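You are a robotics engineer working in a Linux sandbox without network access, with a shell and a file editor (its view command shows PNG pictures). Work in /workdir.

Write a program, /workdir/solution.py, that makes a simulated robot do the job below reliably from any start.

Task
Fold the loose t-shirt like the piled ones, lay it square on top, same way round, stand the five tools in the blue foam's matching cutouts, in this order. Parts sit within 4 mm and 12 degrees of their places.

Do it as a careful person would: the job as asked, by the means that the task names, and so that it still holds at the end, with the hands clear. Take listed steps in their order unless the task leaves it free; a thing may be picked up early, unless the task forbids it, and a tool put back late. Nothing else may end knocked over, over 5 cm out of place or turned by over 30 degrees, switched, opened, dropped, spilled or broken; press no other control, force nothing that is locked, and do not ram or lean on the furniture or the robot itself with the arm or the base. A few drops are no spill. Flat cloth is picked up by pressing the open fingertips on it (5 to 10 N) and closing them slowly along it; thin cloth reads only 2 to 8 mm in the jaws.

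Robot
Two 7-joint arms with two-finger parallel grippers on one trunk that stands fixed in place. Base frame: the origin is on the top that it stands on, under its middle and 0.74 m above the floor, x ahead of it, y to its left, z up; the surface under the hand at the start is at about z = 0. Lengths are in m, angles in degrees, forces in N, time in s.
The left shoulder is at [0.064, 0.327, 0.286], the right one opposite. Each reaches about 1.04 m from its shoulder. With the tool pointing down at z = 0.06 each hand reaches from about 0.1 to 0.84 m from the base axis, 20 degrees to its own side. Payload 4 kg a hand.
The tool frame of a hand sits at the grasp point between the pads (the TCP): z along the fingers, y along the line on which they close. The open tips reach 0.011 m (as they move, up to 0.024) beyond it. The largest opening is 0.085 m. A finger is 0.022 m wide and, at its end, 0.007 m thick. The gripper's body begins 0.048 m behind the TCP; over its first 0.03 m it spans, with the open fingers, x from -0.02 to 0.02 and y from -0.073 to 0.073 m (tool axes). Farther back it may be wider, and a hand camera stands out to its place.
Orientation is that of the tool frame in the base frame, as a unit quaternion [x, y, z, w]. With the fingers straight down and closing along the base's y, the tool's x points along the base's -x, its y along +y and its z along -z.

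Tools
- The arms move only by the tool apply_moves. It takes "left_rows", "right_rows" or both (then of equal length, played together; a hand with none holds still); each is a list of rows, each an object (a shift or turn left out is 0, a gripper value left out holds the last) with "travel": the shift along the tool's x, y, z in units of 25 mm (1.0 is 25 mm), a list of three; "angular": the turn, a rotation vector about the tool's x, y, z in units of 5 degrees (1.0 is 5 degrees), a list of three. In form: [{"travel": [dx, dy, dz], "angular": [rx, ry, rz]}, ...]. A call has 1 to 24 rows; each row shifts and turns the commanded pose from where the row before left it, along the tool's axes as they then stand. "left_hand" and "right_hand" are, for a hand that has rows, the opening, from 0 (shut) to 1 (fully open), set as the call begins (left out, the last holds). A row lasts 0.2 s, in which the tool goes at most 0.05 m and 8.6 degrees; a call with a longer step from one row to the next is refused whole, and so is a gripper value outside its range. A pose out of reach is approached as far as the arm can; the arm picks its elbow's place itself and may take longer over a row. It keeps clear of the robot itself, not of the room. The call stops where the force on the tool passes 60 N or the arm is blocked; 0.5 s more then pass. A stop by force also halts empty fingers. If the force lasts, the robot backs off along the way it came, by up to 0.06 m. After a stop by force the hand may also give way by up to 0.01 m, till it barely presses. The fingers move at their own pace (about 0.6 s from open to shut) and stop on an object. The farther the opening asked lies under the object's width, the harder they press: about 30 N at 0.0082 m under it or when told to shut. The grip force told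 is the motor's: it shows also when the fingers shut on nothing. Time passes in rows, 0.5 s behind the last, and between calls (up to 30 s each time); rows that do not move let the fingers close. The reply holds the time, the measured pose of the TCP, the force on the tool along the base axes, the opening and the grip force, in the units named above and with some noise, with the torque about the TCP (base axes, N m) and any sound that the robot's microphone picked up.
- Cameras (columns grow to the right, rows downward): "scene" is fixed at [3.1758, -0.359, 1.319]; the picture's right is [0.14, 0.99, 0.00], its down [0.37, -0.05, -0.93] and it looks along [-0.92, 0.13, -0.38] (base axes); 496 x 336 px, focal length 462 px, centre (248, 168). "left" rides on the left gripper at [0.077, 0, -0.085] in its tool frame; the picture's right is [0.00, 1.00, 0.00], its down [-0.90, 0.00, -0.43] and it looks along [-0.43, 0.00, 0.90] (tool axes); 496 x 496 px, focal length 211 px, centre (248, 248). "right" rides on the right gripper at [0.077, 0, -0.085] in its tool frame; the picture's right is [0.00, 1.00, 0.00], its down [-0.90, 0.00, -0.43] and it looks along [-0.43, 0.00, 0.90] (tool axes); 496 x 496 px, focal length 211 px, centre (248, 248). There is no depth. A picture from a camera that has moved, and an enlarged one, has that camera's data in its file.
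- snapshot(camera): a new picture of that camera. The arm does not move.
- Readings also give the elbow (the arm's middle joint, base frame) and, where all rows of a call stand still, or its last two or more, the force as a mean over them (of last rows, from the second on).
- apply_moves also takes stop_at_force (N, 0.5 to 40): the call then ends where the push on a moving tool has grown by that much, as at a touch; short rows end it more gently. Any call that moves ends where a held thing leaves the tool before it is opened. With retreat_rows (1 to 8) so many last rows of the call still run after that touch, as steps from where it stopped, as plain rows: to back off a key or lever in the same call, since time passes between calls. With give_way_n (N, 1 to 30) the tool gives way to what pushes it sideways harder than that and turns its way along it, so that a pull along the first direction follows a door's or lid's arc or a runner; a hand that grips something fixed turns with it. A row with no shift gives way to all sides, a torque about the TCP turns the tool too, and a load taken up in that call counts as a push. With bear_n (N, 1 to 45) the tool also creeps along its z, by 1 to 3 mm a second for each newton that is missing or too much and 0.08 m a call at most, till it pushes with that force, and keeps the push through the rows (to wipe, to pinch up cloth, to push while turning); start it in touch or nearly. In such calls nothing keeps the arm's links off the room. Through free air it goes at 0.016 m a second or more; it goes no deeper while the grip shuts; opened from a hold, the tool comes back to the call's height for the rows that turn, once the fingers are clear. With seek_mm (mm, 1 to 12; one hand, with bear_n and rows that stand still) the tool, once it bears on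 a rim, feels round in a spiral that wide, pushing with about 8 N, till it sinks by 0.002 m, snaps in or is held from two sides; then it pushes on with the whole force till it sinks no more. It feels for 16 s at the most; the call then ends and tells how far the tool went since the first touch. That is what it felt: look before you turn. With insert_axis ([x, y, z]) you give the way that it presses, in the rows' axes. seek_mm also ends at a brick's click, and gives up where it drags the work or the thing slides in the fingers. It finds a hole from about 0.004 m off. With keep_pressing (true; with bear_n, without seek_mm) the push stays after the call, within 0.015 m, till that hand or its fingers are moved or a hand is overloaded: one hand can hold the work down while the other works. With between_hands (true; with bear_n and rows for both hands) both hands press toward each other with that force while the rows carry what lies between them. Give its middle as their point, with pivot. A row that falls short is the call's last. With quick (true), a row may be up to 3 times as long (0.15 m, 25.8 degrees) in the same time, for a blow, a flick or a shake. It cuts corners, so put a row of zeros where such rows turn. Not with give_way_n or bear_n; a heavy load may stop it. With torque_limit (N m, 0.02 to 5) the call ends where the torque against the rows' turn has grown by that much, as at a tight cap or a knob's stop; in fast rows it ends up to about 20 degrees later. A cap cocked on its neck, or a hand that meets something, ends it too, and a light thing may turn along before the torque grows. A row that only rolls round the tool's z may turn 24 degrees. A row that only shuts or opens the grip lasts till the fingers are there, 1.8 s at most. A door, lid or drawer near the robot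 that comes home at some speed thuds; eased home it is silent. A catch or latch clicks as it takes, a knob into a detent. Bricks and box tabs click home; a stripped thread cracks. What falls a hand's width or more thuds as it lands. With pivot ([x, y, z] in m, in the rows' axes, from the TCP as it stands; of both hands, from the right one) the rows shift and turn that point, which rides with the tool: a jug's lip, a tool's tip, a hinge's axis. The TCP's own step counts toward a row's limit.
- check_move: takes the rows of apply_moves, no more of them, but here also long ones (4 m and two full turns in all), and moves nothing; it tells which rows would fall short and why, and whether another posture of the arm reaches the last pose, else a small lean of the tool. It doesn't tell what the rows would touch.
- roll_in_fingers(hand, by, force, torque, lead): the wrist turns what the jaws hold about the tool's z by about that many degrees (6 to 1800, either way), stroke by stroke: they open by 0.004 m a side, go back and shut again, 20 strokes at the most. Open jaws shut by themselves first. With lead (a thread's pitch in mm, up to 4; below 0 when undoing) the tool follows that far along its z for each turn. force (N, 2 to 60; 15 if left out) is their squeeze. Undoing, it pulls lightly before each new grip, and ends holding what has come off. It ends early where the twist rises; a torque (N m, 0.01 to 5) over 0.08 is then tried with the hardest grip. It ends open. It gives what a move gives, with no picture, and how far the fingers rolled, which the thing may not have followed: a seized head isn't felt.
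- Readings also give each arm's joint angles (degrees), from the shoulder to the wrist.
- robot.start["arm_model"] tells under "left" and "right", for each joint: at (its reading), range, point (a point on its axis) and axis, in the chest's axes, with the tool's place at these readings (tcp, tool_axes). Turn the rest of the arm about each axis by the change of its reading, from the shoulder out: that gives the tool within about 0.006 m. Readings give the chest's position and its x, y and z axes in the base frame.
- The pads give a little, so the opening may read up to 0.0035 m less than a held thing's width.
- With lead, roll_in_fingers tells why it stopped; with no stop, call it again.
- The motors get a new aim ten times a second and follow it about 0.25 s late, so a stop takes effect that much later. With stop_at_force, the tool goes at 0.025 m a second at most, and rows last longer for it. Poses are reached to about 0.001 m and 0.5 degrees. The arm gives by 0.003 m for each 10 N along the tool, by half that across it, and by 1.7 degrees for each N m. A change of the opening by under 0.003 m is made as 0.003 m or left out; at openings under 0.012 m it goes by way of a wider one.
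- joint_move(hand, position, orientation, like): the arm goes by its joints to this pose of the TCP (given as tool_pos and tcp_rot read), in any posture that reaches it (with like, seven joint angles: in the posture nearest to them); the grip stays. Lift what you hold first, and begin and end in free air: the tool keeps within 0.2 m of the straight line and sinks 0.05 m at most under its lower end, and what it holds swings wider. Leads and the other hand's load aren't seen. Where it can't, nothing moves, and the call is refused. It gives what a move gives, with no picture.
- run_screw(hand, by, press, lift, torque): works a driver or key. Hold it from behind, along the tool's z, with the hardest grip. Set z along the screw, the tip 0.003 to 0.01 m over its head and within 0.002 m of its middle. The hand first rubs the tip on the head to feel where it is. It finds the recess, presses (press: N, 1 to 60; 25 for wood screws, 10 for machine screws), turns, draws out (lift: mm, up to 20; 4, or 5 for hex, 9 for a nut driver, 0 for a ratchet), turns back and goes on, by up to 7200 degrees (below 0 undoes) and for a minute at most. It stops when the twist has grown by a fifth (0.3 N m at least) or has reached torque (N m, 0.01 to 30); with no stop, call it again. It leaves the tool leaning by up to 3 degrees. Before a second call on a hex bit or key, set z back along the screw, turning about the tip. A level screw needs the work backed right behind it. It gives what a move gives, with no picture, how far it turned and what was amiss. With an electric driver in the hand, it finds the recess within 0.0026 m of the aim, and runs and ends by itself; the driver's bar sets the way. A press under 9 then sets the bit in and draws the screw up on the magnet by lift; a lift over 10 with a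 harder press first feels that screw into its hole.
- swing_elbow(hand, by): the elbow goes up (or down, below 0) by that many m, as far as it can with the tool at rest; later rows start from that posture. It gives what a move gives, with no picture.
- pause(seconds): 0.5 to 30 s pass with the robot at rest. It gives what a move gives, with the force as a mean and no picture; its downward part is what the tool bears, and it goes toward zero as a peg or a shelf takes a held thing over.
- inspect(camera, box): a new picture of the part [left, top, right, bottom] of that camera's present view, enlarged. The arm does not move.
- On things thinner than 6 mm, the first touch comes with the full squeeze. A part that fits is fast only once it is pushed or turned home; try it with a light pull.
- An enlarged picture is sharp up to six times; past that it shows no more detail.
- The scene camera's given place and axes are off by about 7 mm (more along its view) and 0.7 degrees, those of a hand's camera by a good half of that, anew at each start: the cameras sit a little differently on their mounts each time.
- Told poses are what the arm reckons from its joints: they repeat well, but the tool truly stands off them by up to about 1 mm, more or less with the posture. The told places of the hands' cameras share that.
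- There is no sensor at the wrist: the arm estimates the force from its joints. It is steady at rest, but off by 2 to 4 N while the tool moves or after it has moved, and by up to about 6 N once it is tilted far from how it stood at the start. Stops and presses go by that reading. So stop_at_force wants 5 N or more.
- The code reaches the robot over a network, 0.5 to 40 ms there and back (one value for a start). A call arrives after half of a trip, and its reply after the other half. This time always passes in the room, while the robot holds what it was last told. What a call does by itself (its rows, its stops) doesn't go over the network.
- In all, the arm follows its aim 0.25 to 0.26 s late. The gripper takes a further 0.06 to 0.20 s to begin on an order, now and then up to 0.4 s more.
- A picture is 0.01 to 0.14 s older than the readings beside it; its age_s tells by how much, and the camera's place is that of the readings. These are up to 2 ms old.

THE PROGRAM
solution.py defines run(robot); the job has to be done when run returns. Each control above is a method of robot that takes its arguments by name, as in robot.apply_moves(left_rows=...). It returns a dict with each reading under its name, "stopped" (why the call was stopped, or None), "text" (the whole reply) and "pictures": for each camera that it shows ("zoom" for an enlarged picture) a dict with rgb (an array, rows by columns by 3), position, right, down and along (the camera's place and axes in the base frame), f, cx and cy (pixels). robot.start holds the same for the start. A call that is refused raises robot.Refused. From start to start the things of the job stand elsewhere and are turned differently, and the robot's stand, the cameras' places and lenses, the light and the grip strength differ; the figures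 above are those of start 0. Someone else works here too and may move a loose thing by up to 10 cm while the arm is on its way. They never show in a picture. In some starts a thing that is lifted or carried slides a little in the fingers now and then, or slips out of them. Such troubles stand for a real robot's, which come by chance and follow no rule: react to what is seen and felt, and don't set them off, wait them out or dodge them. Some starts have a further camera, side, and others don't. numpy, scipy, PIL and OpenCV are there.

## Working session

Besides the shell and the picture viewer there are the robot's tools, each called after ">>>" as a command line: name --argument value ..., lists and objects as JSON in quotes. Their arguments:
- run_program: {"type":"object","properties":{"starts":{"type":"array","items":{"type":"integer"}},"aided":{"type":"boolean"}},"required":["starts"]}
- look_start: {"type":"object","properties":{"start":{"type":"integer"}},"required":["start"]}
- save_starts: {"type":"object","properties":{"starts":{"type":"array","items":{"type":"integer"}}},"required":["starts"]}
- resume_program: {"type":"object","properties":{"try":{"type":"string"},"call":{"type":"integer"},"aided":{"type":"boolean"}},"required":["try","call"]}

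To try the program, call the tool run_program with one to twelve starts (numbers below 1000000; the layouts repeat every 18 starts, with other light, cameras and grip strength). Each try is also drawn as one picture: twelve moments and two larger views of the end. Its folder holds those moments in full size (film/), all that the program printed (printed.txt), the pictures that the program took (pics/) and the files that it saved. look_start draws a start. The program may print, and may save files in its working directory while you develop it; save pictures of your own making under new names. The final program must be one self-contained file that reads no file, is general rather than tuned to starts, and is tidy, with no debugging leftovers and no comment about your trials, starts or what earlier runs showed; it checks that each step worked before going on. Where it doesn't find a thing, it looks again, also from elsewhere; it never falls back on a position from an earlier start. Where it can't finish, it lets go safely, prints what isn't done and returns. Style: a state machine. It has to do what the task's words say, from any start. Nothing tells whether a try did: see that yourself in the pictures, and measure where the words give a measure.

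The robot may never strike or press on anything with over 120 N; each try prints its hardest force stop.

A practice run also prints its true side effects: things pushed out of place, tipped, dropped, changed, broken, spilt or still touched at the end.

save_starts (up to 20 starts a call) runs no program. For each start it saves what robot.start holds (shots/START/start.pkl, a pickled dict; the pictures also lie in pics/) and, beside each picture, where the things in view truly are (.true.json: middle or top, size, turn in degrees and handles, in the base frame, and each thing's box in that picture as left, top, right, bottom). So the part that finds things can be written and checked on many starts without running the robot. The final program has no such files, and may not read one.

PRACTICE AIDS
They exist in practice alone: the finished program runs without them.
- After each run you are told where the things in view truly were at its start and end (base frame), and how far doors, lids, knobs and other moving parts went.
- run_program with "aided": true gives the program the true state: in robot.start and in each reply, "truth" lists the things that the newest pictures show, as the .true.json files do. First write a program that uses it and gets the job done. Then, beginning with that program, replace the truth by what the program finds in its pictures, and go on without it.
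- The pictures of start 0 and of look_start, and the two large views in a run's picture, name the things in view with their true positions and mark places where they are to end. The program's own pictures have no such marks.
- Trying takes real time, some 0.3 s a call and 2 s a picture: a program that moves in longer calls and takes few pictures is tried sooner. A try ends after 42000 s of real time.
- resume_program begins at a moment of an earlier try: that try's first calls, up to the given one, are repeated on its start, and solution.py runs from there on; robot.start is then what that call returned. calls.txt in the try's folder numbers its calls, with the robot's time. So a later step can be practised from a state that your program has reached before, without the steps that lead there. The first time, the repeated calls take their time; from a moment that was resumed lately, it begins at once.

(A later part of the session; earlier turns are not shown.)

```bash
cd /workdir; cat fin/h_toolwork.py
```

```text
# ---------------------------------------------------------------------------- handling tools

PARKING = {'left': [vec(0.555, 0.94), vec(0.555, 0.87), vec(0.5, 0.965)],
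           'right': [vec(0.53, -0.36), vec(0.42, -0.36), vec(0.32, -0.36)]}
PAD_TO_TIP, FINGER_PLAY, CARRY_CLEARANCE = 0.012, 0.014, 0.018
SEARCH_PATTERN = [(0, 0), (2.2, 0), (-2.2, 0), (0, 2), (0, -2), (4.4, 0), (-4.4, 0), (6.6, 0), (-6.6, 0), (0, 0)]  # mm


@dataclass
class Grasp:
    """How a hand holds a tool."""
    hand: str
    sighting: Sighting
    width: float        # between the pads
    pad: float          # height of the pads' middle over the tool's foot
    tilt: float         # lean of the fingers toward where the camera faces

    def pose(self, foot, facing, step=LONG_STEP):
        lean = self.tilt * heading(facing)
        return Pose(foot + Z * self.pad + PAD_TO_TIP * hand_axes(facing, lean)[:, 2], facing, lean, step)

    def foot(self, pose):
        return pose.tip - self.pose(vec(0, 0), pose.facing).tip

    def room(self, foot, facing, obstacles):
        """How far the open fingers stay from the obstacles."""
        pose, half = self.pose(foot, facing), (self.width + FINGER_PLAY) / 2
        fingers = np.vstack([block((-0.011, 0.011), (-half - 0.008, half + 0.008), (0,)),
                             block((-0.017, 0.017), (-half - 0.022, half + 0.022), (-0.04,))])
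        points = pose.tip + fingers @ hand_axes(facing, pose.lean).T
        return min(np.maximum(shape.distance(points), points[:, 2] - top).min() for shape, top in obstacles)

    def strain(self, foot, facing):
        """How far the arm oversteps its range at a place and over it."""
        tips = np.array([at_height(foot, z) for z in (0.03, 0.1)])
        return arm_angles(self.hand, tips, self.tilt * heading(facing))[3].sum()

    def best_facing(self, foot, yaw, obstacles):
        """The merit and the facing that suit fingers and arm best, for a tool that has this yaw or is round."""
        bearing = azimuth(self.hand, foot)
        offs = range(-90, 91, 10) if self.sighting.footprint.corner else wrap(yaw - bearing + np.array([0, 180]))
        return max((min(self.room(foot, bearing + off, obstacles), 0.012) - 0.00003 * abs(off)
                    - 0.002 * self.strain(foot, bearing + off), bearing + off) for off in offs if abs(off) < 130)


def grasp_of(sighting, tilt):
    pad = sighting.tool.grip + PAD_TO_TIP if sighting.stands else max(0.019, sighting.height / 2)
    return Grasp(nearer_hand(sighting.centre), sighting, sighting.footprint.width, pad, tilt)


def route(grasp, start, goal, obstacles):
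    """Close points along a low way between two places, each at the height of what has to be cleared there."""
    radius = max(np.hypot(grasp.sighting.footprint.length, grasp.width) / 2, grasp.width / 2 + 0.02) + 0.008

    def heights(points):
        ramps = [top - 2 * np.maximum(shape.distance(points) - radius, 0) for shape, top in obstacles]
        return np.maximum(np.max(ramps, axis=0), 0)

    def ways(vias, count):
        share = np.linspace(0, 1, count)[:, None]
        vias = vias[:, None]
        return np.concatenate([start + share * (vias - start), vias + share * (goal - vias)], axis=1) * (1, 1, 0)

    vias = np.vstack([(start + goal) / 2, block(np.arange(0.22, 0.58, 0.035), np.arange(-0.36, 0.97, 0.035), (0,))])
    points = ways(vias, 40)
    outward = points - at_height(SHOULDER[grasp.hand], 0)
    leans = grasp.tilt * outward / np.linalg.norm(outward, axis=2, keepdims=True)
    toll = 1 + 60 * heights(points) + 4 * arm_angles(grasp.hand, points + 0.04 * Z, leans)[3]
    best = np.argmin((np.linalg.norm(np.diff(points, axis=1), axis=2) * toll[:, 1:]).sum(axis=1))
    points = ways(vias[best:best + 1], 200)[0]
    points[:, 2] = heights(points)
    return points


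class ToolWork:
    """Picking up, carrying and setting down the tools."""

    def __init__(self, scene):
        self.scene, self.rig = scene, scene.rig
        self.grasp = None

    def plan_grasp(self, sighting, *goals):
        """The grasp and the facing for a tool, with no more tilt than the reach calls for, there and at the goals."""
        obstacles, options = self.scene.obstacles(sighting.tool), []
        for grasp in (grasp_of(sighting, tilt) for tilt in range(-30, 31, 5)):
            merit, facing = grasp.best_facing(sighting.foot, sighting.footprint.yaw, obstacles)
            merit -= 0.002 * sum(grasp.strain(goal, azimuth(grasp.hand, goal)) for goal in goals)
            options.append((merit - 0.0005 * abs(grasp.tilt), grasp, facing))
        return max(options, key=lambda option: option[0])[1:]

    def pick(self, grasp, facing):
        """Grips a tool; higher up than planned, if the fingers meet something beside it."""
        hand, sighting, foot = grasp.hand, grasp.sighting, grasp.sighting.foot
        over = foot + Z * (sighting.height - grasp.pad + 0.025)
        self.rig.move({hand: grasp.pose(at_height(foot, max(over[2], 0.07)), facing)}, {hand: grasp.pose(over, facing)},
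                      fingers=grasp.width + FINGER_PLAY)
        touched = self.rig.move({hand: grasp.pose(foot, facing, 0.005)}, touch=8)
        short = grasp.foot(self.rig.pose(hand))[2] - foot[2]
        if touched and short > 0.006:
            grasp = replace(grasp, pad=grasp.pad + short + 0.002)
            if grasp.pad > sighting.height + PAD_TO_TIP - 0.008:
                raise Setback(f'the fingers came down on something at the {sighting.tool.name}')
            self.rig.move({hand: grasp.pose(foot, facing)})
        self.rig.stay([hand], fingers=0)
        if not -0.011 < self.rig.gap(hand) - grasp.width < 0.004:
            raise Setback(f'the {sighting.tool.name} is not in the fingers')
        self.grasp = grasp

    def take(self, sighting, *goals):
        """Picks a tool up, after putting aside any other one that leaves the fingers no room."""
        grasp, facing = self.plan_grasp(sighting, *goals)
        in_the_way = [other.tool for other in self.scene.sightings.values()
                      if other is not sighting and grasp.room(sighting.foot, facing, [other.obstacle]) < 0.001]
        for tool in in_the_way:
            self.pick(*self.plan_grasp(self.scene.locate(tool)))
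            self.put_aside()
        if in_the_way:
            grasp, facing = self.plan_grasp(self.scene.locate(sighting.tool), *goals)
        self.pick(grasp, facing)

    def check_hold(self):
        if self.rig.gap(self.grasp.hand) < self.grasp.width - 0.012:
            raise Setback(f'the {self.grasp.sighting.tool.name} has slipped out')

    def carry(self, goal, facing, *further_obstacles):
        """Takes the held tool to over the goal, as low as the things on the way allow."""
        grasp, start = self.grasp, self.rig.pose(self.grasp.hand)
        obstacles = [*self.scene.obstacles(grasp.sighting.tool), *further_obstacles]
        points = route(grasp, grasp.foot(start), goal, obstacles) + Z * CARRY_CLEARANCE
        points = np.vstack([grasp.foot(start), points])
        gone = np.append(0, np.cumsum(np.linalg.norm(np.diff(points, axis=0), axis=1)))
        shares = np.linspace(0, 1, int(gone[-1] / 0.022) + 2)[1:]
        feet = np.array([np.interp(shares * gone[-1], gone, column) for column in points.T]).T
        turning = np.clip((shares * gone[-1] - gone[1]) / (gone[-1] - gone[1] + 1e-9), 0, 1)
        self.rig.move(*({grasp.hand: grasp.pose(foot, start.facing + share * (facing - start.facing), 0.025)}
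                        for foot, share in zip(feet, turning)))
        self.check_hold()

    def feel_down(self, foot, facing):
        """Lowers the held tool till it touches; gives the height that its foot should have then."""
        hand = self.grasp.hand
        over = at_height(foot, self.grasp.foot(self.rig.pose(hand))[2])
        self.rig.move({hand: self.grasp.pose(over, facing)})
        self.rig.move({hand: self.grasp.pose(over, facing)},
                      {hand: self.grasp.pose(foot - 0.006 * Z, facing, 0.004)}, touch=6)
        self.check_hold()
        return self.grasp.foot(self.rig.pose(hand))[2]

    def release(self):
        """Opens the fingers a little and draws them off; notes where the tool should be now."""
        grasp, self.grasp = self.grasp, None
        pose, old = self.rig.pose(grasp.hand), grasp.sighting
        axes = turn(Z * (pose.facing - old.footprint.yaw)) @ old.axes
        self.scene.sightings[old.tool.name] = Sighting(old.tool, grasp.foot(pose) + Z * old.height / 2, axes)
        self.rig.stay([grasp.hand], fingers=max(self.rig.gap(grasp.hand), grasp.width - 0.007) + FINGER_PLAY)
        back = pose.tip - 0.055 * hand_axes(pose.facing, pose.lean)[:, 2]
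        self.rig.move({grasp.hand: replace(pose, tip=back)}, {grasp.hand: Pose(at_height(back, SAFE_HEIGHT))})

    def set_down(self, place, facing, *further_obstacles):
        self.carry(place, facing, *further_obstacles)
        self.feel_down(place, facing)
        self.release()

    def free_place(self, hand, tool, reaches, lane=(0.0,)):
        """The place at one of these reaches with most room, also at the distances lane outward from it."""
        bearings, obstacles = np.arange(-60, 61, 5), [*self.scene.obstacles(tool), self.scene.foam_leeway()]
        places = [at_height(SHOULDER[hand], 0) + reach * heading(bearing) for reach in reaches for bearing in bearings]

        def merit(place):
            points = place + np.outer(lane, heading(azimuth(hand, place)))
            room = min(shape.distance(points).min() for shape, _ in obstacles)
            return min(room, 0.1) - 0.05 * apart(place, self.rig.tip(hand))

        return max((place for place in places if inside(place, TABLE, 0.06) and nearer_hand(place) == hand), key=merit)

    def put_aside(self):
        """Gets rid of a held tool, or notes where it has slipped out."""
        grasp = self.grasp
        try:
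            self.check_hold()
            place = self.free_place(grasp.hand, grasp.sighting.tool, (0.4, 0.45, 0.5, 0.55))
            self.set_down(place, azimuth(grasp.hand, place), self.scene.foam_leeway())
        finally:
            if self.grasp:
                self.release()

    def upright(self, tool):
        """Locates the tool and sees that it stands on the table: if it lies, it is tipped up in a free place."""
        for _ in range(6):
            sighting = self.scene.locate(tool)
            if sighting.stands and self.scene.foam.outline.distance(sighting.centre) > 0:
                return sighting
            hand, yaw = nearer_hand(sighting.centre), sighting.footprint.yaw
            goal = self.free_place(hand, tool, (0.58,), np.arange(-0.2, 0.07, 0.02))
            bearing = azimuth(hand, goal)
            place = goal - 0.05 * heading(bearing)
            if not sighting.stands and apart(sighting.centre, place) < 0.025 and abs(wrap(yaw - bearing)) < 25:
                self.tip_up(sighting, handy(hand, place, yaw, 360), goal)
                continue
            self.take(sighting, place)
            off = 0 if sighting.stands else np.clip(wrap(self.rig.pose(hand).facing - yaw), -110, 110)
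            self.set_down(place, bearing + off)
        raise Setback(f'the {tool.name} does not come to stand')

    def tip_up(self, sighting, facing, goal):
        """Turns the end of the tool that points away from the arm upward, and stands it at the goal."""
        self.pick(grasp_of(sighting, -30), facing)
        grasp, half = self.grasp, sighting.footprint.length / 2
        high = replace(grasp, pad=np.hypot(half, sighting.height / 2) + CARRY_CLEARANCE)
        self.rig.move(*({grasp.hand: replace(high, tilt=tilt).pose(foot, facing, 0.02)}
                        for tilt, foot in zip(np.linspace(-30, 60, 14), np.linspace(sighting.foot, goal, 14))))
        raised = turn(90 * np.cross(heading(facing), Z)) @ sighting.axes
        self.grasp = replace(grasp, sighting=replace(sighting, axes=raised), pad=max(half, 0.019), tilt=60)
        self.feel_down(goal, facing)
        self.release()

    def is_parked(self, tool):
        sighting = self.scene.sightings.get(tool.name)
        return sighting and min(apart(sighting.centre, place) for hand in HANDS for place in PARKING[hand]) < 0.02

    def park(self, tool):
        """Puts the tool at the table's edge, out of the shirt's way."""
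        sighting = self.scene.locate(tool)
        hand, obstacles, shape = nearer_hand(sighting.centre), self.scene.obstacles(tool), sighting.footprint

        def room(place):
            ends = place + np.outer((-0.5, 0, 0.5), heading(azimuth(hand, place)) * (shape.length - shape.width))
            return min(0.022, min(other.distance(ends).min() for other, _ in obstacles) - shape.width / 2)

        place = max(PARKING[hand], key=room)
        if room(place) < 0.012:
            raise Setback(f'there is no room to park the {tool.name}')
        self.take(sighting, place)
        self.set_down(place, azimuth(hand, place))
        self.scene.locate(tool)
        if not self.is_parked(tool):
            raise Setback(f'the {tool.name} has not stayed where it was put')

    def check_foam(self, hand):
        if self.scene.foam.has_moved(self.rig.view(hand)):
            raise Setback('the foam has moved')

    def seat(self, cutout, facing):
        """Lowers the held tool to its cutout's floor. If it has shifted in the fingers, it is tried a bit aside."""
        hand = self.grasp.hand
        for along, across in SEARCH_PATTERN:
            self.check_foam(hand)
            foot = at_height(cutout.centre + turn(Z * facing) @ vec(along, across) / 1000, FOAM_FLOOR)
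            height = self.feel_down(foot, facing)
            if height < FOAM_TOP - 0.004:
                return self.check_foam(hand)
            self.rig.move({hand: self.grasp.pose(at_height(foot, height + CARRY_CLEARANCE), facing, 0.02)})
            if height > FOAM_TOP + 0.012:
                break
        raise Setback(f'the {self.grasp.sighting.tool.name} does not go into its cutout')

    def is_seated(self, tool):
        sighting, cutout = self.scene.sightings.get(tool.name), self.scene.foam.cutouts.get(tool.name)
        return (sighting and cutout and sighting.stands and apart(sighting.centre, cutout.centre) < 0.006
                and (tool.round or abs(wrap(sighting.footprint.yaw - cutout.yaw, 180)) < 10))

    def check_seat(self, tool):
        self.scene.locate(tool)
        if not self.is_seated(tool):
            raise Setback(f'the {tool.name} does not stand in its cutout')

    def insert(self, tool):
        """Stands the tool in its cutout, and looks whether it stays there."""
        hand = nearer_hand(self.upright(tool).centre)
        cutout = self.scene.look_at_foam(hand).cutouts.get(tool.name)
        if not cutout:
            raise Setback(f'the cutout for the {tool.name} is not in view')
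        sighting = self.scene.locate(tool)
        if nearer_hand(sighting.centre) != hand or not sighting.stands:
            raise Setback(f'the {tool.name} has moved')
        self.take(sighting, cutout.centre)
        foot = at_height(cutout.centre, FOAM_FLOOR)
        facing = self.grasp.best_facing(foot, cutout.yaw, self.scene.obstacles(tool))[1]
        self.carry(cutout.centre, facing, self.scene.foam_leeway())
        self.seat(cutout, facing)
        self.release()
        self.check_seat(tool)

    def drag_foam(self, goal, hand='right'):
        """Slides the foam to the goal, holding it by the wall between the level's slot and its edge."""
        for _ in range(4):
            foam = self.scene.look_at_foam(hand)
            outline, slot = foam.outline, foam.cutouts.get('level')
            turned = wrap(goal.yaw - outline.yaw, 180)
            if apart(outline.centre, goal.centre) < 0.006 and abs(turned) < 4:
                return
            if not slot:
                raise Setback('the slot by which the foam is held is not in view')
            aside = outline.local(slot.centre)[1]
            wall = (outline.width - slot.width) / 2 - abs(aside)
            grip = slot.centre + np.sign(aside) * (slot.width + wall) / 2 * heading(outline.yaw + 90)
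            facing, low = handy(hand, grip, outline.yaw), FOAM_FLOOR + 0.0035

            def at(point, z, step, yaw=0.0):
                return {hand: Pose(at_height(point, z), facing + yaw, 0 * Z, step)}

            self.rig.move(at(grip, 0.1, LONG_STEP), at(grip, FOAM_TOP + 0.015, LONG_STEP), fingers=wall + 0.012)
            if self.rig.move(at(grip, FOAM_TOP + 0.015, LONG_STEP), at(grip, low, 0.005), touch=8):
                raise Setback('the fingers came down on the foam')
            self.rig.stay([hand], fingers=wall - 0.005)
            if self.rig.squeeze(hand) < 5:
                raise Setback('the foam is not in the fingers')
            self.rig.move(at(goal.centre + turn(Z * turned) @ (grip - outline.centre), low, 0.02, turned))
            self.rig.stay([hand], fingers=wall + 0.012)
            self.rig.rise([hand])
        raise Setback('the foam does not come to its place')
```

```bash
cd /workdir; cat fin/c_tools.py fin/d_cloth.py
```

```text
# ------------------------------------------------------------------------------------- tools

@dataclass
class Tool:
    name: str
    size: tuple         # length, width and height when it stands
    grip: float         # how far above its foot the fingertips take it
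    parts: list         # (colour, corners over its foot) of convex parts, the most telling first
    marks: tuple = ()   # further colours that show on it

    @property
    def round(self):
        return self.size[0] == self.size[1]

    @property
    def rests(self):
        """The ways it can lie on a level top, standing first."""
        return [turn(r) for r in ([0 * Z, 90 * Y] if self.round else [0 * Z, 90 * Y, 90 * X, 180 * X])]


BUTTON_RADIUS = 0.007
SHACKLE_LEG = prism(0.006, 0.006, 0.003, 0.044, 0.068)
TOOLS = [
    Tool('level', (0.09, 0.018, 0.034), 0.019,
         [('red', prism(0.09, 0.018, 0.002, 0, 0.032)), ('yellow', prism(0.03, 0.008, 0.001, 0.029, 0.034))]),
    Tool('tape', (0.06, 0.05, 0.034), 0.016,
         [('purple', prism(0.06, 0.05, 0.016, 0, 0.033)), ('white', prism(0.026, 0.018, 0.001, 0.033, 0.034))]),
    Tool('jar', (0.044, 0.044, 0.057), 0.028,
         [('green', prism(0.044, 0.044, 0.022, 0.046, 0.057)), ('white', prism(0.042, 0.042, 0.021, 0, 0.046))]),
    Tool('penlight', (0.031, 0.031, 0.072), 0.039,
         [('black', prism(0.024, 0.024, 0.012, 0.016, 0.07)), ('black', prism(0.031, 0.031, 0.0155, 0, 0.016)),
          ('orange', prism(0.014, 0.014, 0.007, 0.07, 0.072))], ('white',)),
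    Tool('padlock', (0.038, 0.022, 0.076), 0.022,
         [('yellow', prism(0.038, 0.022, 0.002, 0, 0.044)), ('white', SHACKLE_LEG + 0.012 * X),
          ('white', SHACKLE_LEG - 0.012 * X), ('white', prism(0.024, 0.006, 0.003, 0.068, 0.076))], ('cloth',)),
]


@dataclass
class Sighting:
    tool: Tool
    centre: np.ndarray
    axes: np.ndarray
    quality: float = 0.0

    @property
    def stands(self):
        return self.axes[2, 2] > 0.9

    @property
    def height(self):
        return abs(self.axes[2]) @ self.tool.size

    @property
    def foot(self):
        return self.centre - Z * self.height / 2

    @property
    def footprint(self):
        """Its place on the table. The fingers close across the width; a tool that lies points with its top."""
        across, along = sorted(np.argsort(abs(self.axes[2]))[:2])
        if along != 2 or self.tool.size[across] > 0.07:
            across, along = along, across
        width = self.tool.size[across]
        corner = width / 2 if self.tool.round and self.stands else 0.0
        return Patch(self.centre, angle_of(self.axes[:, along]), self.tool.size[along], width, corner)

    @property
    def obstacle(self):
        return self.footprint, self.foot[2] + self.height

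    def parts(self):
        """The corners of its parts, as far as they rise out of a cutout that it may stand in."""
        lowest = (-np.inf, -np.inf, FOAM_TOP if np.isclose(self.foot[2], FOAM_FLOOR) else 0.0)
        return [np.maximum(self.centre + (corners - Z * self.tool.size[2] / 2) @ self.axes.T, lowest)
                for _, corners in self.tool.parts]


class Match:
    """Scores poses of a tool by how well its drawn parts cover their colours near a patch of the view."""

    def __init__(self, view, tool, patch):
        self.view, self.tool = view, tool
        reach = 0.075 * view.focal / view.position[2]
        middle = patch.reshape(-1, 2).mean(axis=0)
        self.corner = np.maximum(middle - reach, 0).astype(int)
        window = np.s_[self.corner[1]:int(middle[1] + reach), self.corner[0]:int(middle[0] + reach)]
        tones, self.clear = view.tones[window], view.clear[window]
        colours = [colour for colour, _ in tool.parts]
        self.own = colour_mask(tones, colours[0]) & self.clear
        foreign = ~colour_mask(tones, *colours, *tool.marks)
        self.weights = np.array([0] + [1 if colour == colours[0] else 0.5 for colour in colours])
        self.merit = np.zeros((len(colours) + 1,) + foreign.shape, np.float32)
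        for k, colour in enumerate(colours, 1):
            merit = self.own - 1.0 * foreign if colour == colours[0] else colour_mask(tones, colour) / 2 - self.own / 4
            self.merit[k] = cv2.GaussianBlur(merit * self.clear, (0, 0), reach / 100)
        self.patch = cv2.drawContours(np.zeros(foreign.shape, np.uint8), [patch - self.corner], -1, 1, -1) > 0
        self.middle = np.argwhere(self.patch).mean(axis=0)[::-1] + self.corner

    def draw(self, sighting):
        canvas = np.zeros(self.clear.shape, np.uint8)
        parts = sighting.parts()
        toward = (self.view.position - sighting.centre) @ sighting.axes[:, 2]
        for k in np.argsort([corners[:, 2].mean() * toward for _, corners in self.tool.parts]):
            paint_hull(canvas, self.view.pixels(parts[k]) - self.corner, int(k) + 1)
        return canvas

    def score(self, sighting):
        canvas = self.draw(sighting)
        rows, columns = np.nonzero(canvas)
        return self.merit[canvas[rows, columns], rows, columns].sum()

    def fit(self, rest, floor):
        """The best pose for one way of resting on a top at the height floor."""
        def pose(x, y, yaw):
            return Sighting(self.tool, vec(x, y, floor + abs(rest[2]) @ self.tool.size / 2), turn(Z * yaw) @ rest)

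        def on_patch(yaw):
            part = pose(0, 0, yaw).parts()[0].mean(axis=0)
            return np.append((self.view.points(self.middle, part[2]) - part)[:2], yaw)

        yaws = [0] if self.tool.round and rest[2, 2] > 0.9 else np.arange(0, 360, 15)
        best = max(map(on_patch, yaws), key=lambda p: self.score(pose(*p)))
        for step in (1, 0.25):
            simplex = best + np.vstack([np.zeros(3), np.diag([0.004, 0.004, 8]) * step])
            best = minimize(lambda p: -self.score(pose(*p)), best, method='Nelder-Mead',
                            options={'initial_simplex': simplex, 'maxfev': 60}).x
        found = pose(*best)
        canvas = self.draw(found)
        possible = self.weights[canvas[self.clear]].sum() + (self.own & self.patch & (canvas == 0)).sum()
        found.quality = self.score(found) / (possible + 1)
        return found


def find_button(view, tool, rests_at):
    """The standing penlight, known by its orange button in a black ring; its shadow can look like the rest of it."""
    black = colour_mask(view.tones, 'black', 'white').astype(float)     # glare turns it grey
    for contour in outlines(colour_mask(view.tones, 'orange')):
        pixels = contour.reshape(-1, 2)
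        for _, floor in rests_at(view.points(pixels.mean(axis=0), tool.size[2]))[:1]:
            rim = view.points(pixels, floor + tool.size[2])
            middle = rim.mean(axis=0)
            spokes = np.linalg.norm(rim - middle, axis=1, keepdims=True)
            if len(rim) > 12 and (abs(spokes - BUTTON_RADIUS) < 0.002).all():
                ring = view.pixels(middle + (rim - middle) * 0.01 / spokes)
                quality = map_coordinates(black, ring.T[::-1], order=0).mean()
                if quality > 0.6:
                    return Sighting(tool, middle - Z * tool.size[2] / 2, np.eye(3), quality)
    return None


def find_tool(view, tool, rests_at):
    """The best sighting of the tool, or None. rests_at(place) lists the (axes, floor) that it may have there."""
    standing = tool.name == 'penlight' and find_button(view, tool, rests_at)
    if standing:
        return standing
    per_metre = view.focal / view.position[2]
    cloth = opened(closed(colour_mask(view.tones, 'cloth'), 0.008 * per_metre), 0.03 * per_metre)
    mask = colour_mask(view.tones, tool.parts[0][0]) & view.clear & ~cloth
    found = []
    for patch in outlines(opened(closed(mask, 0.011 * per_metre), 0.005 * per_metre)):
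        rim = view.points(patch.reshape(-1, 2), tool.size[2] / 2)
        rests = rests_at(rim.mean(axis=0))
        if rests and 0.0003 < cv2.contourArea(np.float32(rim[:, :2])) < 0.009:
            match = Match(view, tool, patch)
            found += [match.fit(rest, floor) for rest, floor in rests]
    return max((s for s in found if s.quality > 0.42), key=lambda s: s.quality + 0.05 * s.stands, default=None)


# ------------------------------------------------------------------------------------- cloth

# The top edge of a flat shirt: distance from its middle line, and from the collar's tips downward.
NECKLINE = np.array([[0, 0.016], [0.04, 0.012], [0.074, 0], [0.093, 0.017], [0.13, 0.027], [0.205, 0.055]])
FOLDED_LENGTH, FOLDED_WIDTH, PILE_TOP = 0.372, 0.286, 0.039
STRIPE_ON_PILE = 0.093      # from the pile's middle toward its folded end


def neckline(across):
    return np.interp(abs(across), *NECKLINE.T)


class Cloth:
    """The patch of cloth that lies nearest to a place, leaving out the rectangle besides."""

    def __init__(self, views, place, z, besides=None):
        self.plan = plan = Plan(views, around(place, 0.42), z)
        mask = plan.mask('cloth', 'red') & inside(plan.grid, TABLE, -0.06)
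        if besides:
            mask &= besides.distance(plan.grid) > 0.02
        patches = [c for c in outlines(opened(closed(mask, 5), 3)) if cv2.contourArea(c) * plan.cell ** 2 > 0.02]
        if not patches:
            raise Setback('no shirt is in view')
        pixel = tuple((place - plan.origin)[1::-1] / plan.cell)
        contour = max(patches, key=lambda c: cv2.pointPolygonTest(c, pixel, True))
        self.mask = plan.filled(contour)
        self.outline = plan.points(contour) * (1, 1, 0)
        self.depths = plan.cell * (distance_transform_edt(self.mask) - distance_transform_edt(~self.mask))

    def depth(self, points):
        """How far the points lie inside the outline; below 0 outside it."""
        cells = np.moveaxis(np.atleast_2d(points - self.plan.origin)[..., :2], -1, 0) / self.plan.cell
        return map_coordinates(self.depths, cells, order=1, mode='nearest')

    def distance(self, points):
        return np.maximum(-self.depth(points), 0)

    def span(self, point, direction):
        """From where to where the cloth reaches along a line through the point."""
        steps = np.arange(-0.6, 0.6, self.plan.cell)
        covered = steps[self.depth(point + np.outer(steps, direction)) > 0]
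        if not len(covered):
            raise Setback('the shirt is not where it should be')
        return covered[0], covered[-1]

    def has_moved(self, view, place):
        """Whether a later view shows the edge near a place elsewhere."""
        plan = Plan([view], around(place, 0.09), self.plan.origin[2], 0.002)
        depth = self.depth(plan.grid)
        wrong = (plan.mask('cloth') & (depth < -0.012)) | (plan.mask('table') & (depth > 0.012))
        return opened(wrong, 5).sum() * plan.cell ** 2 > 0.0004

    def roughness(self, point):
        """How much the shading varies near the point: folds show in it."""
        near = (self.depths > 0.002) & (np.linalg.norm((self.plan.grid - point)[..., :2], axis=2) < 0.04)
        light = self.plan.rgb[near][:, 1]
        return light.std() / light.mean()

    def hem_corners(self):
        """The two corners of the far edge, by the hand that takes them."""
        yaw = 0.0
        for _ in range(2):
            corners = {hand: self.outline[np.argmax(self.outline @ heading(yaw + 45 * SIDE[hand]))] for hand in HANDS}
            yaw = angle_of(corners['left'] - corners['right']) - 90
        return corners, yaw

    def collar(self):
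        """The point between the collar's tips, at the near edge, and the heading from there down the shirt."""
        across = np.linspace(-0.16, 0.16, 81)
        template = np.column_stack([neckline(across), across, 0 * across])

        def misfit(pose):
            return self.depth(vec(*pose[:2]) + template @ turn(Z * pose[2]).T)

        middle = self.plan.grid[self.mask].mean(axis=0) * (1, 1, 0)
        near_edge = [middle + y * Y + self.span(middle + y * Y, X)[0] * X for y in np.arange(-0.08, 0.081, 0.01)]
        guesses = [(x - neckline(0), y, yaw) for x, y, _ in near_edge for yaw in range(-20, 21, 4)]
        best = min(guesses, key=lambda pose: np.minimum(abs(misfit(pose)), 0.01).sum())
        pose = least_squares(misfit, best, x_scale=(0.01, 0.01, 3), loss='soft_l1', f_scale=0.003).x
        if abs(misfit(pose)).mean() > 0.006:
            raise Setback('the collar does not lie flat')
        return vec(*pose[:2]), pose[2]

    def stripes(self):
        """The white chest stripes that lie flat."""
        white = self.mask & ~self.plan.mask('cloth', 'red') & (self.plan.tones[..., 1] > 0)
        stripes = [patch_of(self.plan.points(contour), 2) for contour in outlines(opened(white, 7))]
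        return [stripe for stripe in stripes if 0.19 < stripe.length < 0.26 and 0.02 < stripe.width < 0.06]


def find_pile(view, place):
    """The bare pile, known by its stripe, with its yaw from collar to fold; or None."""
    cloth = Cloth([view], place, PILE_TOP)
    unit = block(np.linspace(-1, 1, 15), np.linspace(-1, 1, 15), (0,))
    half = vec(FOLDED_LENGTH, FOLDED_WIDTH) / 2
    core, border = unit * (half - vec(0.035, 0.025)), unit[abs(unit).max(axis=1) == 1] * (half + 0.04)

    def merit(pile):
        covered = [np.mean(cloth.depth(pile.centre + points @ turn(Z * pile.yaw).T) > 0) for points in (core, border)]
        return covered[0] - covered[1] / 2

    piles = [Patch(stripe.centre - STRIPE_ON_PILE * heading(yaw), yaw, FOLDED_LENGTH, FOLDED_WIDTH)
             for stripe in cloth.stripes() for yaw in (stripe.yaw + 90, stripe.yaw - 90)]
    return max((pile for pile in piles if merit(pile) > 0.75), key=merit, default=None)


def find_stack(view, expected):
    """The pile with a further shirt on it, known by its outline; or None."""
    stack = patch_of(Cloth([view], expected.centre, PILE_TOP).outline, 1)
    stack.yaw = expected.yaw + wrap(stack.yaw - expected.yaw, 180)
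    return stack if abs(stack.length - FOLDED_LENGTH) < 0.07 and abs(stack.width - FOLDED_WIDTH) < 0.07 else None
```

```bash
cd /workdir; cat fin/e_motion.py fin/f_scene.py
```

```text
# ------------------------------------------------------------------------------------ motion

SHOULDER = {hand: vec(0.06, 0.33 * SIDE[hand], 0.286) for hand in HANDS}
MAST = vec(-0.03, 0)
UPPER_ARM, FOREARM, WRIST_TO_TIP, TCP_TO_TIP = 0.4208, 0.3143, 0.3335, 0.024
WIDE_OPEN, LONG_STEP, SAFE_HEIGHT = 0.085, 0.048, 0.15
OTHER = dict(zip(HANDS, reversed(HANDS)))


@dataclass
class Pose:
    """Where a hand's shut fingertips are, which way its camera faces and where its fingers lean to.

    The lean is a level vector in degrees. Without a facing the hand keeps its own, and without
    a lean it leans no more than its reach calls for. step is the length of the rows that lead here.
    """
    tip: np.ndarray
    facing: float = None
    lean: np.ndarray = None
    step: float = LONG_STEP


ASIDE = {'left': Pose(vec(0.42, 0.56, 0.28), 20), 'right': Pose(vec(0.38, -0.42, 0.28), 0)}


def hand_axes(facing, lean):
    return turn(np.cross(lean, Z)) @ turn(Z * facing) @ np.diag([1, -1, -1])


def azimuth(hand, point):
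    return angle_of(point - SHOULDER[hand])


def handy(hand, point, facing, period=180):
    """The facing, give or take whole periods, that is nearest to the arm's own heading."""
    return azimuth(hand, point) + wrap(facing - azimuth(hand, point), period)


def nearer_hand(point):
    return 'left' if point[1] > 0.15 else 'right'


def arm_angles(hand, tip, lean):
    """Shoulder, elbow and wrist angle for tips and leans, and how far these overstep their range."""
    tilt = np.radians(np.linalg.norm(lean, axis=-1, keepdims=True))
    fingers = np.radians(lean) * np.sinc(tilt / np.pi) - Z * np.cos(tilt)
    x, y, up = np.moveaxis(tip - WRIST_TO_TIP * fingers - SHOULDER[hand], -1, 0)
    out, span = np.hypot(x, y), np.sqrt(x * x + y * y + up * up)
    outward = np.degrees(np.arcsin((fingers[..., 0] * x + fingers[..., 1] * y) / out))

    def corner(a, b, opposite):
        return np.degrees(np.arccos(np.clip((a * a + b * b - opposite * opposite) / (2 * a * b), -1, 1)))

    elbow = 180 - corner(UPPER_ARM, FOREARM, span)
    forearm = np.degrees(np.arctan2(out, up)) + corner(span, FOREARM, UPPER_ARM)
    wrist = 180 - outward - forearm
    strain = sum(np.maximum(excess, 0) for excess in (500 * (span - 0.705), elbow - 138, abs(wrist) - 106))
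    return forearm - elbow, elbow, wrist, strain


def least_lean(hand, tip, wish=0 * Z):
    """The lean nearest to the one wished for with which the arm reaches the tip."""
    tilts = np.arange(-40, 70.1, 0.25)
    leans = wish + np.outer(tilts, heading(azimuth(hand, tip)))
    return leans[np.argmin(20 * arm_angles(hand, tip, leans)[3] + abs(tilts))]


def blend(hand, start, goal, share):
    """The pose that lies a share of the way from start to goal."""
    tip = start.tip + share * (goal.tip - start.tip)
    facing = start.facing if goal.facing is None else start.facing + share * (goal.facing - start.facing)
    if goal.lean is None:
        return Pose(tip, facing, least_lean(hand, tip) + (1 - share) * (start.lean - least_lean(hand, start.tip)))
    return Pose(tip, facing, start.lean + share * (goal.lean - start.lean))


def frame(pose):
    """The TCP and the tool's axes for a pose."""
    axes = hand_axes(pose.facing, pose.lean)
    return pose.tip - TCP_TO_TIP * axes[:, 2], axes


def row_ends(hand_poses, leg):
    """The poses of the hands after each row of a leg, spaced by the rows' limits."""
    goals = {hand: leg.get(hand, pose) for hand, pose in hand_poses.items()}
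    shares, effort = np.linspace(0, 1, 21), np.full(20, 1e-9)
    for hand, goal in goals.items():
        frames = [frame(blend(hand, hand_poses[hand], goal, share)) for share in shares]
        for k, (a, b) in enumerate(zip(frames, frames[1:])):
            shift, turned = np.linalg.norm(b[0] - a[0]), np.linalg.norm(turn_between(a[1], b[1]))
            effort[k] = max(effort[k], shift / goal.step, turned / 7.5)
    total = np.append(0, np.cumsum(effort))
    marks = np.linspace(0, total[-1], int(total[-1] * 0.999) + 2)[1:]
    return [{hand: blend(hand, hand_poses[hand], goal, share) for hand, goal in goals.items()}
            for share in np.interp(marks, total, shares)]


class Rig:
    """The robot's hands and their cameras."""

    def __init__(self, robot):
        self.robot, self.now = robot, dict(robot.start)
        self.mount = {hand: np.zeros(6) for hand in HANDS}
        self.tint = {}

    def call(self, control, **arguments):
        try:
            reply = getattr(self.robot, control)(**arguments)
        except self.robot.Refused as refusal:
            raise Setback(f'{control} was refused: {refusal}') from refusal
        self.now.update(reply)
        return reply

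    def frame(self, hand):
        return np.array(self.now[f'{hand}_tool_pos']), Rotation.from_quat(self.now[f'{hand}_tcp_rot']).as_matrix()

    def pose(self, hand):
        tcp, axes = self.frame(hand)
        fingers = axes[:, 2]
        lean = np.degrees(np.arccos(np.clip(-fingers[2], -1, 1))) * heading(angle_of(fingers))
        facing = angle_of(turn(np.cross(Z, lean)) @ axes[:, 0])
        tip = tcp + TCP_TO_TIP * fingers
        return Pose(tip, handy(hand, tip, facing, 360), lean)

    def tip(self, hand):
        return self.pose(hand).tip

    def gap(self, hand):
        return self.now[f'{hand}_finger_gap']

    def squeeze(self, hand):
        return self.now[f'{hand}_gripper_force']

    def rows(self, hand, poses):
        frames = [self.frame(hand)] + [frame(pose) for pose in poses]
        return [{'travel': ((b[0] - a[0]) @ a[1] / 0.025).tolist(), 'angular': (turn_between(a[1], b[1]) / 5).tolist()}
                for a, b in zip(frames, frames[1:])]

    def move(self, *legs, fingers=None, settle=0, touch=None):
        """Goes along the legs, each a dict of poses by hand. With touch (N), tells whether one ended the move."""
        way = [{hand: self.pose(hand) for leg in legs for hand in leg}]
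        for leg in legs:
            way += row_ends(way[-1], leg)
        way = way[1:] + way[-1:] * settle
        for first in range(0, len(way), 24):
            part = way[first:first + 24]
            arguments = {'stop_at_force': touch} if touch else {}
            for hand in part[0]:
                arguments[f'{hand}_rows'] = self.rows(hand, [poses[hand] for poses in part])
                if fingers is not None and not first:
                    arguments[f'{hand}_hand'] = min(1.0, fingers / WIDE_OPEN)
            stopped = self.call('apply_moves', **arguments)['stopped']
            if stopped and touch and 'as was asked' in stopped:
                return True
            if stopped or any(np.linalg.norm(self.tip(hand) - pose.tip) > 0.03 for hand, pose in part[-1].items()):
                raise Setback(stopped or 'a hand fell short of its way')
        return False

    def stay(self, hands, fingers=None, rows=1, **options):
        """Rows that stand still, while the fingers work or the hands press."""
        for hand in hands:
            options[f'{hand}_rows'] = [{'travel': [0, 0, 0]}] * rows
            if fingers is not None:
                options[f'{hand}_hand'] = min(1.0, fingers / WIDE_OPEN)
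        self.call('apply_moves', **options)

    def rise(self, hands, z=SAFE_HEIGHT):
        low = {hand: Pose(at_height(self.tip(hand), z)) for hand in hands if self.tip(hand)[2] < z - 0.015}
        if low:
            self.move(low)

    def travel(self, hand, goal):
        """Takes an empty hand to a pose in free air, and opens it; a long way goes by the joints."""
        if apart(self.tip(hand), goal.tip) > 0.03:
            self.rise([hand])
        start = self.pose(hand)
        goal = blend(hand, start, goal, 1.0)
        twisted = abs(self.now[f'{hand}_joint angles'][2]) > 30
        if twisted or apart(start.tip, goal.tip) > 0.45 or abs(goal.facing - start.facing) > 120:
            self.rise([hand])
            tcp, axes = frame(replace(goal, tip=at_height(goal.tip, max(goal.tip[2], SAFE_HEIGHT))))
            bearing = azimuth(hand, goal.tip)
            shoulder, elbow, wrist, _ = arm_angles(hand, goal.tip, goal.lean)
            like = [-SIDE[hand] * bearing, shoulder, 0, elbow, 0, wrist, SIDE[hand] * wrap(bearing - goal.facing)]
            self.call('joint_move', hand=hand, position=tcp.tolist(), like=[float(angle) for angle in like],
                      orientation=Rotation.from_matrix(axes).as_quat().tolist())
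        self.move({hand: goal}, fingers=WIDE_OPEN)

    def withdraw(self, hand):
        if np.linalg.norm(self.tip(hand) - ASIDE[hand].tip) > 0.03:
            self.travel(hand, ASIDE[hand])

    def view(self, hand, place=None, half=None):
        """A new view from the hand; with half, an enlarged one of that much round the place."""
        def placed(picture):
            return View(picture, *self.frame(hand), self.gap(hand), self.mount[hand], self.tint.get(hand, Z))

        view = placed(self.call('snapshot', camera=hand)['pictures'][hand])
        if hand not in self.tint:
            self.tint[hand] = table_tint(view)
            view.retint(self.tint[hand])
        if half is None:
            return view
        size = np.array(view.clear.shape[::-1])
        reach = min(1.1 * half * view.focal / (view.position[2] - place[2]), size.min() / 2)
        middle = np.clip(view.pixels(place), reach, size - reach)
        box = [int(edge) for edge in (*(middle - reach), *(middle + reach))]
        return placed(self.call('inspect', camera=hand, box=box)['pictures']['zoom'])


# ----------------------------------------------------------------------------------- looking

# Places from which the whole table can be searched, those where things mostly lie first.
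STATIONS = [vec(x, y) for x, y in ((0.45, -0.24), (0.45, 0.0), (0.46, 0.56), (0.46, 0.8),
                                   (0.45, 0.28), (0.2, 0.0), (0.16, 0.63), (0.16, 0.86))]
PILE_STATIONS = [vec(0.25, 0.73), vec(0.42, 0.6), vec(0.42, 0.35)]
ROBOT_FEET = [MAST, *SHOULDER.values()]


class Scene:
    """What is known about the things on the table, and the ways of looking at them."""

    def __init__(self, rig):
        self.rig = rig
        self.foam = self.pile = self.shirt = None
        self.pile_top = PILE_TOP
        self.sightings = {}

    def obstacles(self, besides=None):
        """(shape, height) of everything known, besides one tool."""
        tools = [s.obstacle for s in self.sightings.values() if s.tool is not besides]
        others = [(self.foam.outline, FOAM_TOP), (self.pile, self.pile_top), (self.shirt, 0.06)]
        return tools + [(shape, top) for shape, top in others if shape]

    def foam_leeway(self):
        """(shape, height) of what the foam and the tools in it may take up, should someone move it."""
        outline = self.foam.outline
        tops = [s.obstacle[1] for s in self.sightings.values() if outline.distance(s.centre) == 0]
        leeway = replace(outline, length=outline.length + 0.2, width=outline.width + 0.2, corner=0.1)
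        return leeway, max([FOAM_TOP, *tops])

    def look(self, hand, place, z, facing=None, back=0.0, half=None):
        """A view with the fingertips at the height z, and by back short of the place."""
        bearing = azimuth(hand, place)
        facing = bearing if facing is None else handy(hand, place, facing, 360)
        tip = at_height(place - back * heading(facing), z)
        tip += max(0.0, 0.24 - apart(tip, SHOULDER[hand])) * heading(bearing)
        self.rig.withdraw(OTHER[hand])
        self.rig.travel(hand, Pose(tip, facing))
        return self.rig.view(hand, place, half)

    def look_at_foam(self, hand):
        for place in ([self.foam.outline.centre] if self.foam else []) + STATIONS[1::-1] + STATIONS[2:]:
            rough = find_foam(self.look(hand, place, 0.2, back=0.05))
            if rough and apart(rough.outline.centre, place) > 0.04:
                self.look(hand, rough.outline.centre, 0.2, back=0.05)
            foam = rough and find_foam(self.rig.view(hand, rough.outline.centre, 0.13))
            if foam:
                self.note_foam(foam)
                return foam
        raise Setback('the foam is not in view')

    def note_foam(self, foam):
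        """Notes where the foam is. Its cutouts, seen or not, and the tools in them have gone along with it."""
        old, self.foam = self.foam or foam, foam
        turned = wrap(foam.outline.yaw - old.outline.yaw, 180)

        def moved(point):
            return foam.outline.centre + turn(Z * turned) @ (point - old.outline.centre)

        whole = abs(foam.outline.length - old.outline.length) + abs(foam.outline.width - old.outline.width) < 0.005
        if whole and len(foam.cutouts) < len(old.cutouts):
            foam.cutouts = {name: replace(cutout, centre=moved(cutout.centre), yaw=cutout.yaw + turned)
                            for name, cutout in old.cutouts.items()}
        for sighting in self.sightings.values():
            if old.outline.distance(sighting.centre) == 0:
                sighting.centre, sighting.axes = moved(sighting.centre), turn(Z * turned) @ sighting.axes

    def calibrate(self, hand):
        """Finds how the hand's camera sits on its mount, from views of the foam from all round."""
        place = self.look_at_foam(hand).outline.centre
        views = [self.look(hand, place, z, azimuth(hand, place) + side, back, 0.16)
                 for side, z, back in ((-90, 0.15, 0.05), (0, 0.22, 0.0), (90, 0.15, 0.05), (0, 0.13, 0.07))]
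        foams = [find_foam(view) for view in views]
        if not all(foams):
            raise Setback('the foam is not in view')
        mount, misfit = fit_mount(views, foams)
        if misfit > 0.0015:
            raise Setback('the views of the foam disagree')
        self.rig.mount[hand] = mount

    def look_at_pile(self):
        """Finds the pile anew: near where it is thought to be, or else anywhere on its side of the table."""
        known = [(self.pile.centre, facing) for facing in (0, 60)] if self.pile else []
        for place, facing in known + [(place, 0) for place in PILE_STATIONS]:
            view = self.look('left', place, 0.34, facing)
            with suppress(Setback):
                pile = find_pile(view, place) if self.pile_top == PILE_TOP else find_stack(view, self.pile)
                if pile:
                    self.pile = pile
                    return pile
        raise Setback('the pile is not in view')

    def look_at_shirt(self, place):
        """Looks with both hands, from the two sides of the place."""
        goals = {hand: Pose(at_height(place + 0.17 * SIDE[hand] * Y, 0.3), 0) for hand in HANDS}
        for hand in sorted(HANDS, key=lambda h: -apart(goals[h].tip, self.rig.tip(OTHER[h]))):
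            self.rig.travel(hand, goals[hand])
        self.shirt = Cloth([self.rig.view(hand) for hand in HANDS], place, 0.005, self.pile)
        return self.shirt

    def spot(self, tool, view, place, radius):
        """The tool in this view, if it is within the radius of the place."""
        def rests_at(point):
            if apart(point, place) > radius or not inside(point, TABLE, -0.03):
                return []
            if min(apart(point, foot) for foot in ROBOT_FEET) < 0.12:
                return []
            under = [(self.foam.outline, FOAM_TOP), (self.pile, self.pile_top)]
            floor = max([top for shape, top in under if shape and shape.distance(point) == 0], default=0.0)
            sunk = [(np.eye(3), FOAM_FLOOR)] if floor == FOAM_TOP else []
            return sunk + [(rest, floor) for rest in tool.rests]

        return find_tool(view, tool, rests_at)

    def survey_tools(self):
        for facing in (0, 50):
            for place in STATIONS:
                missing = [tool for tool in TOOLS if tool.name not in self.sightings]
                if not missing:
                    return
                view = self.look(nearer_hand(place), place, 0.25, facing, back=0.03, half=0.17)
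                self.sightings.update({s.tool.name: s for s in (self.spot(t, view, place, 0.2) for t in missing) if s})

    def look_closely(self, rough):
        hand, place = nearer_hand(rough.centre), rough.centre
        facing = None if rough.footprint.corner else handy(hand, place, rough.footprint.yaw)
        view = self.look(hand, place, max(0.14, rough.foot[2] + 0.11), facing, back=0.02, half=0.08)
        return self.spot(rough.tool, view, place, 0.035)

    def locate(self, tool):
        """A close sighting of the tool: where it was last, or else wherever a search finds it."""
        last = self.sightings.get(tool.name)
        found = last and self.look_closely(last)
        places = sorted(STATIONS + [last.centre], key=lambda p: apart(p, last.centre)) if last else STATIONS
        for place in places:
            if found:
                break
            rough = self.spot(tool, self.look(nearer_hand(place), place, 0.25, back=0.03, half=0.19), place, 0.25)
            found = rough and self.look_closely(rough)
        if not found:
            raise Setback(f'the {tool.name} is not in view')
        self.sightings[tool.name] = found
        return found
```

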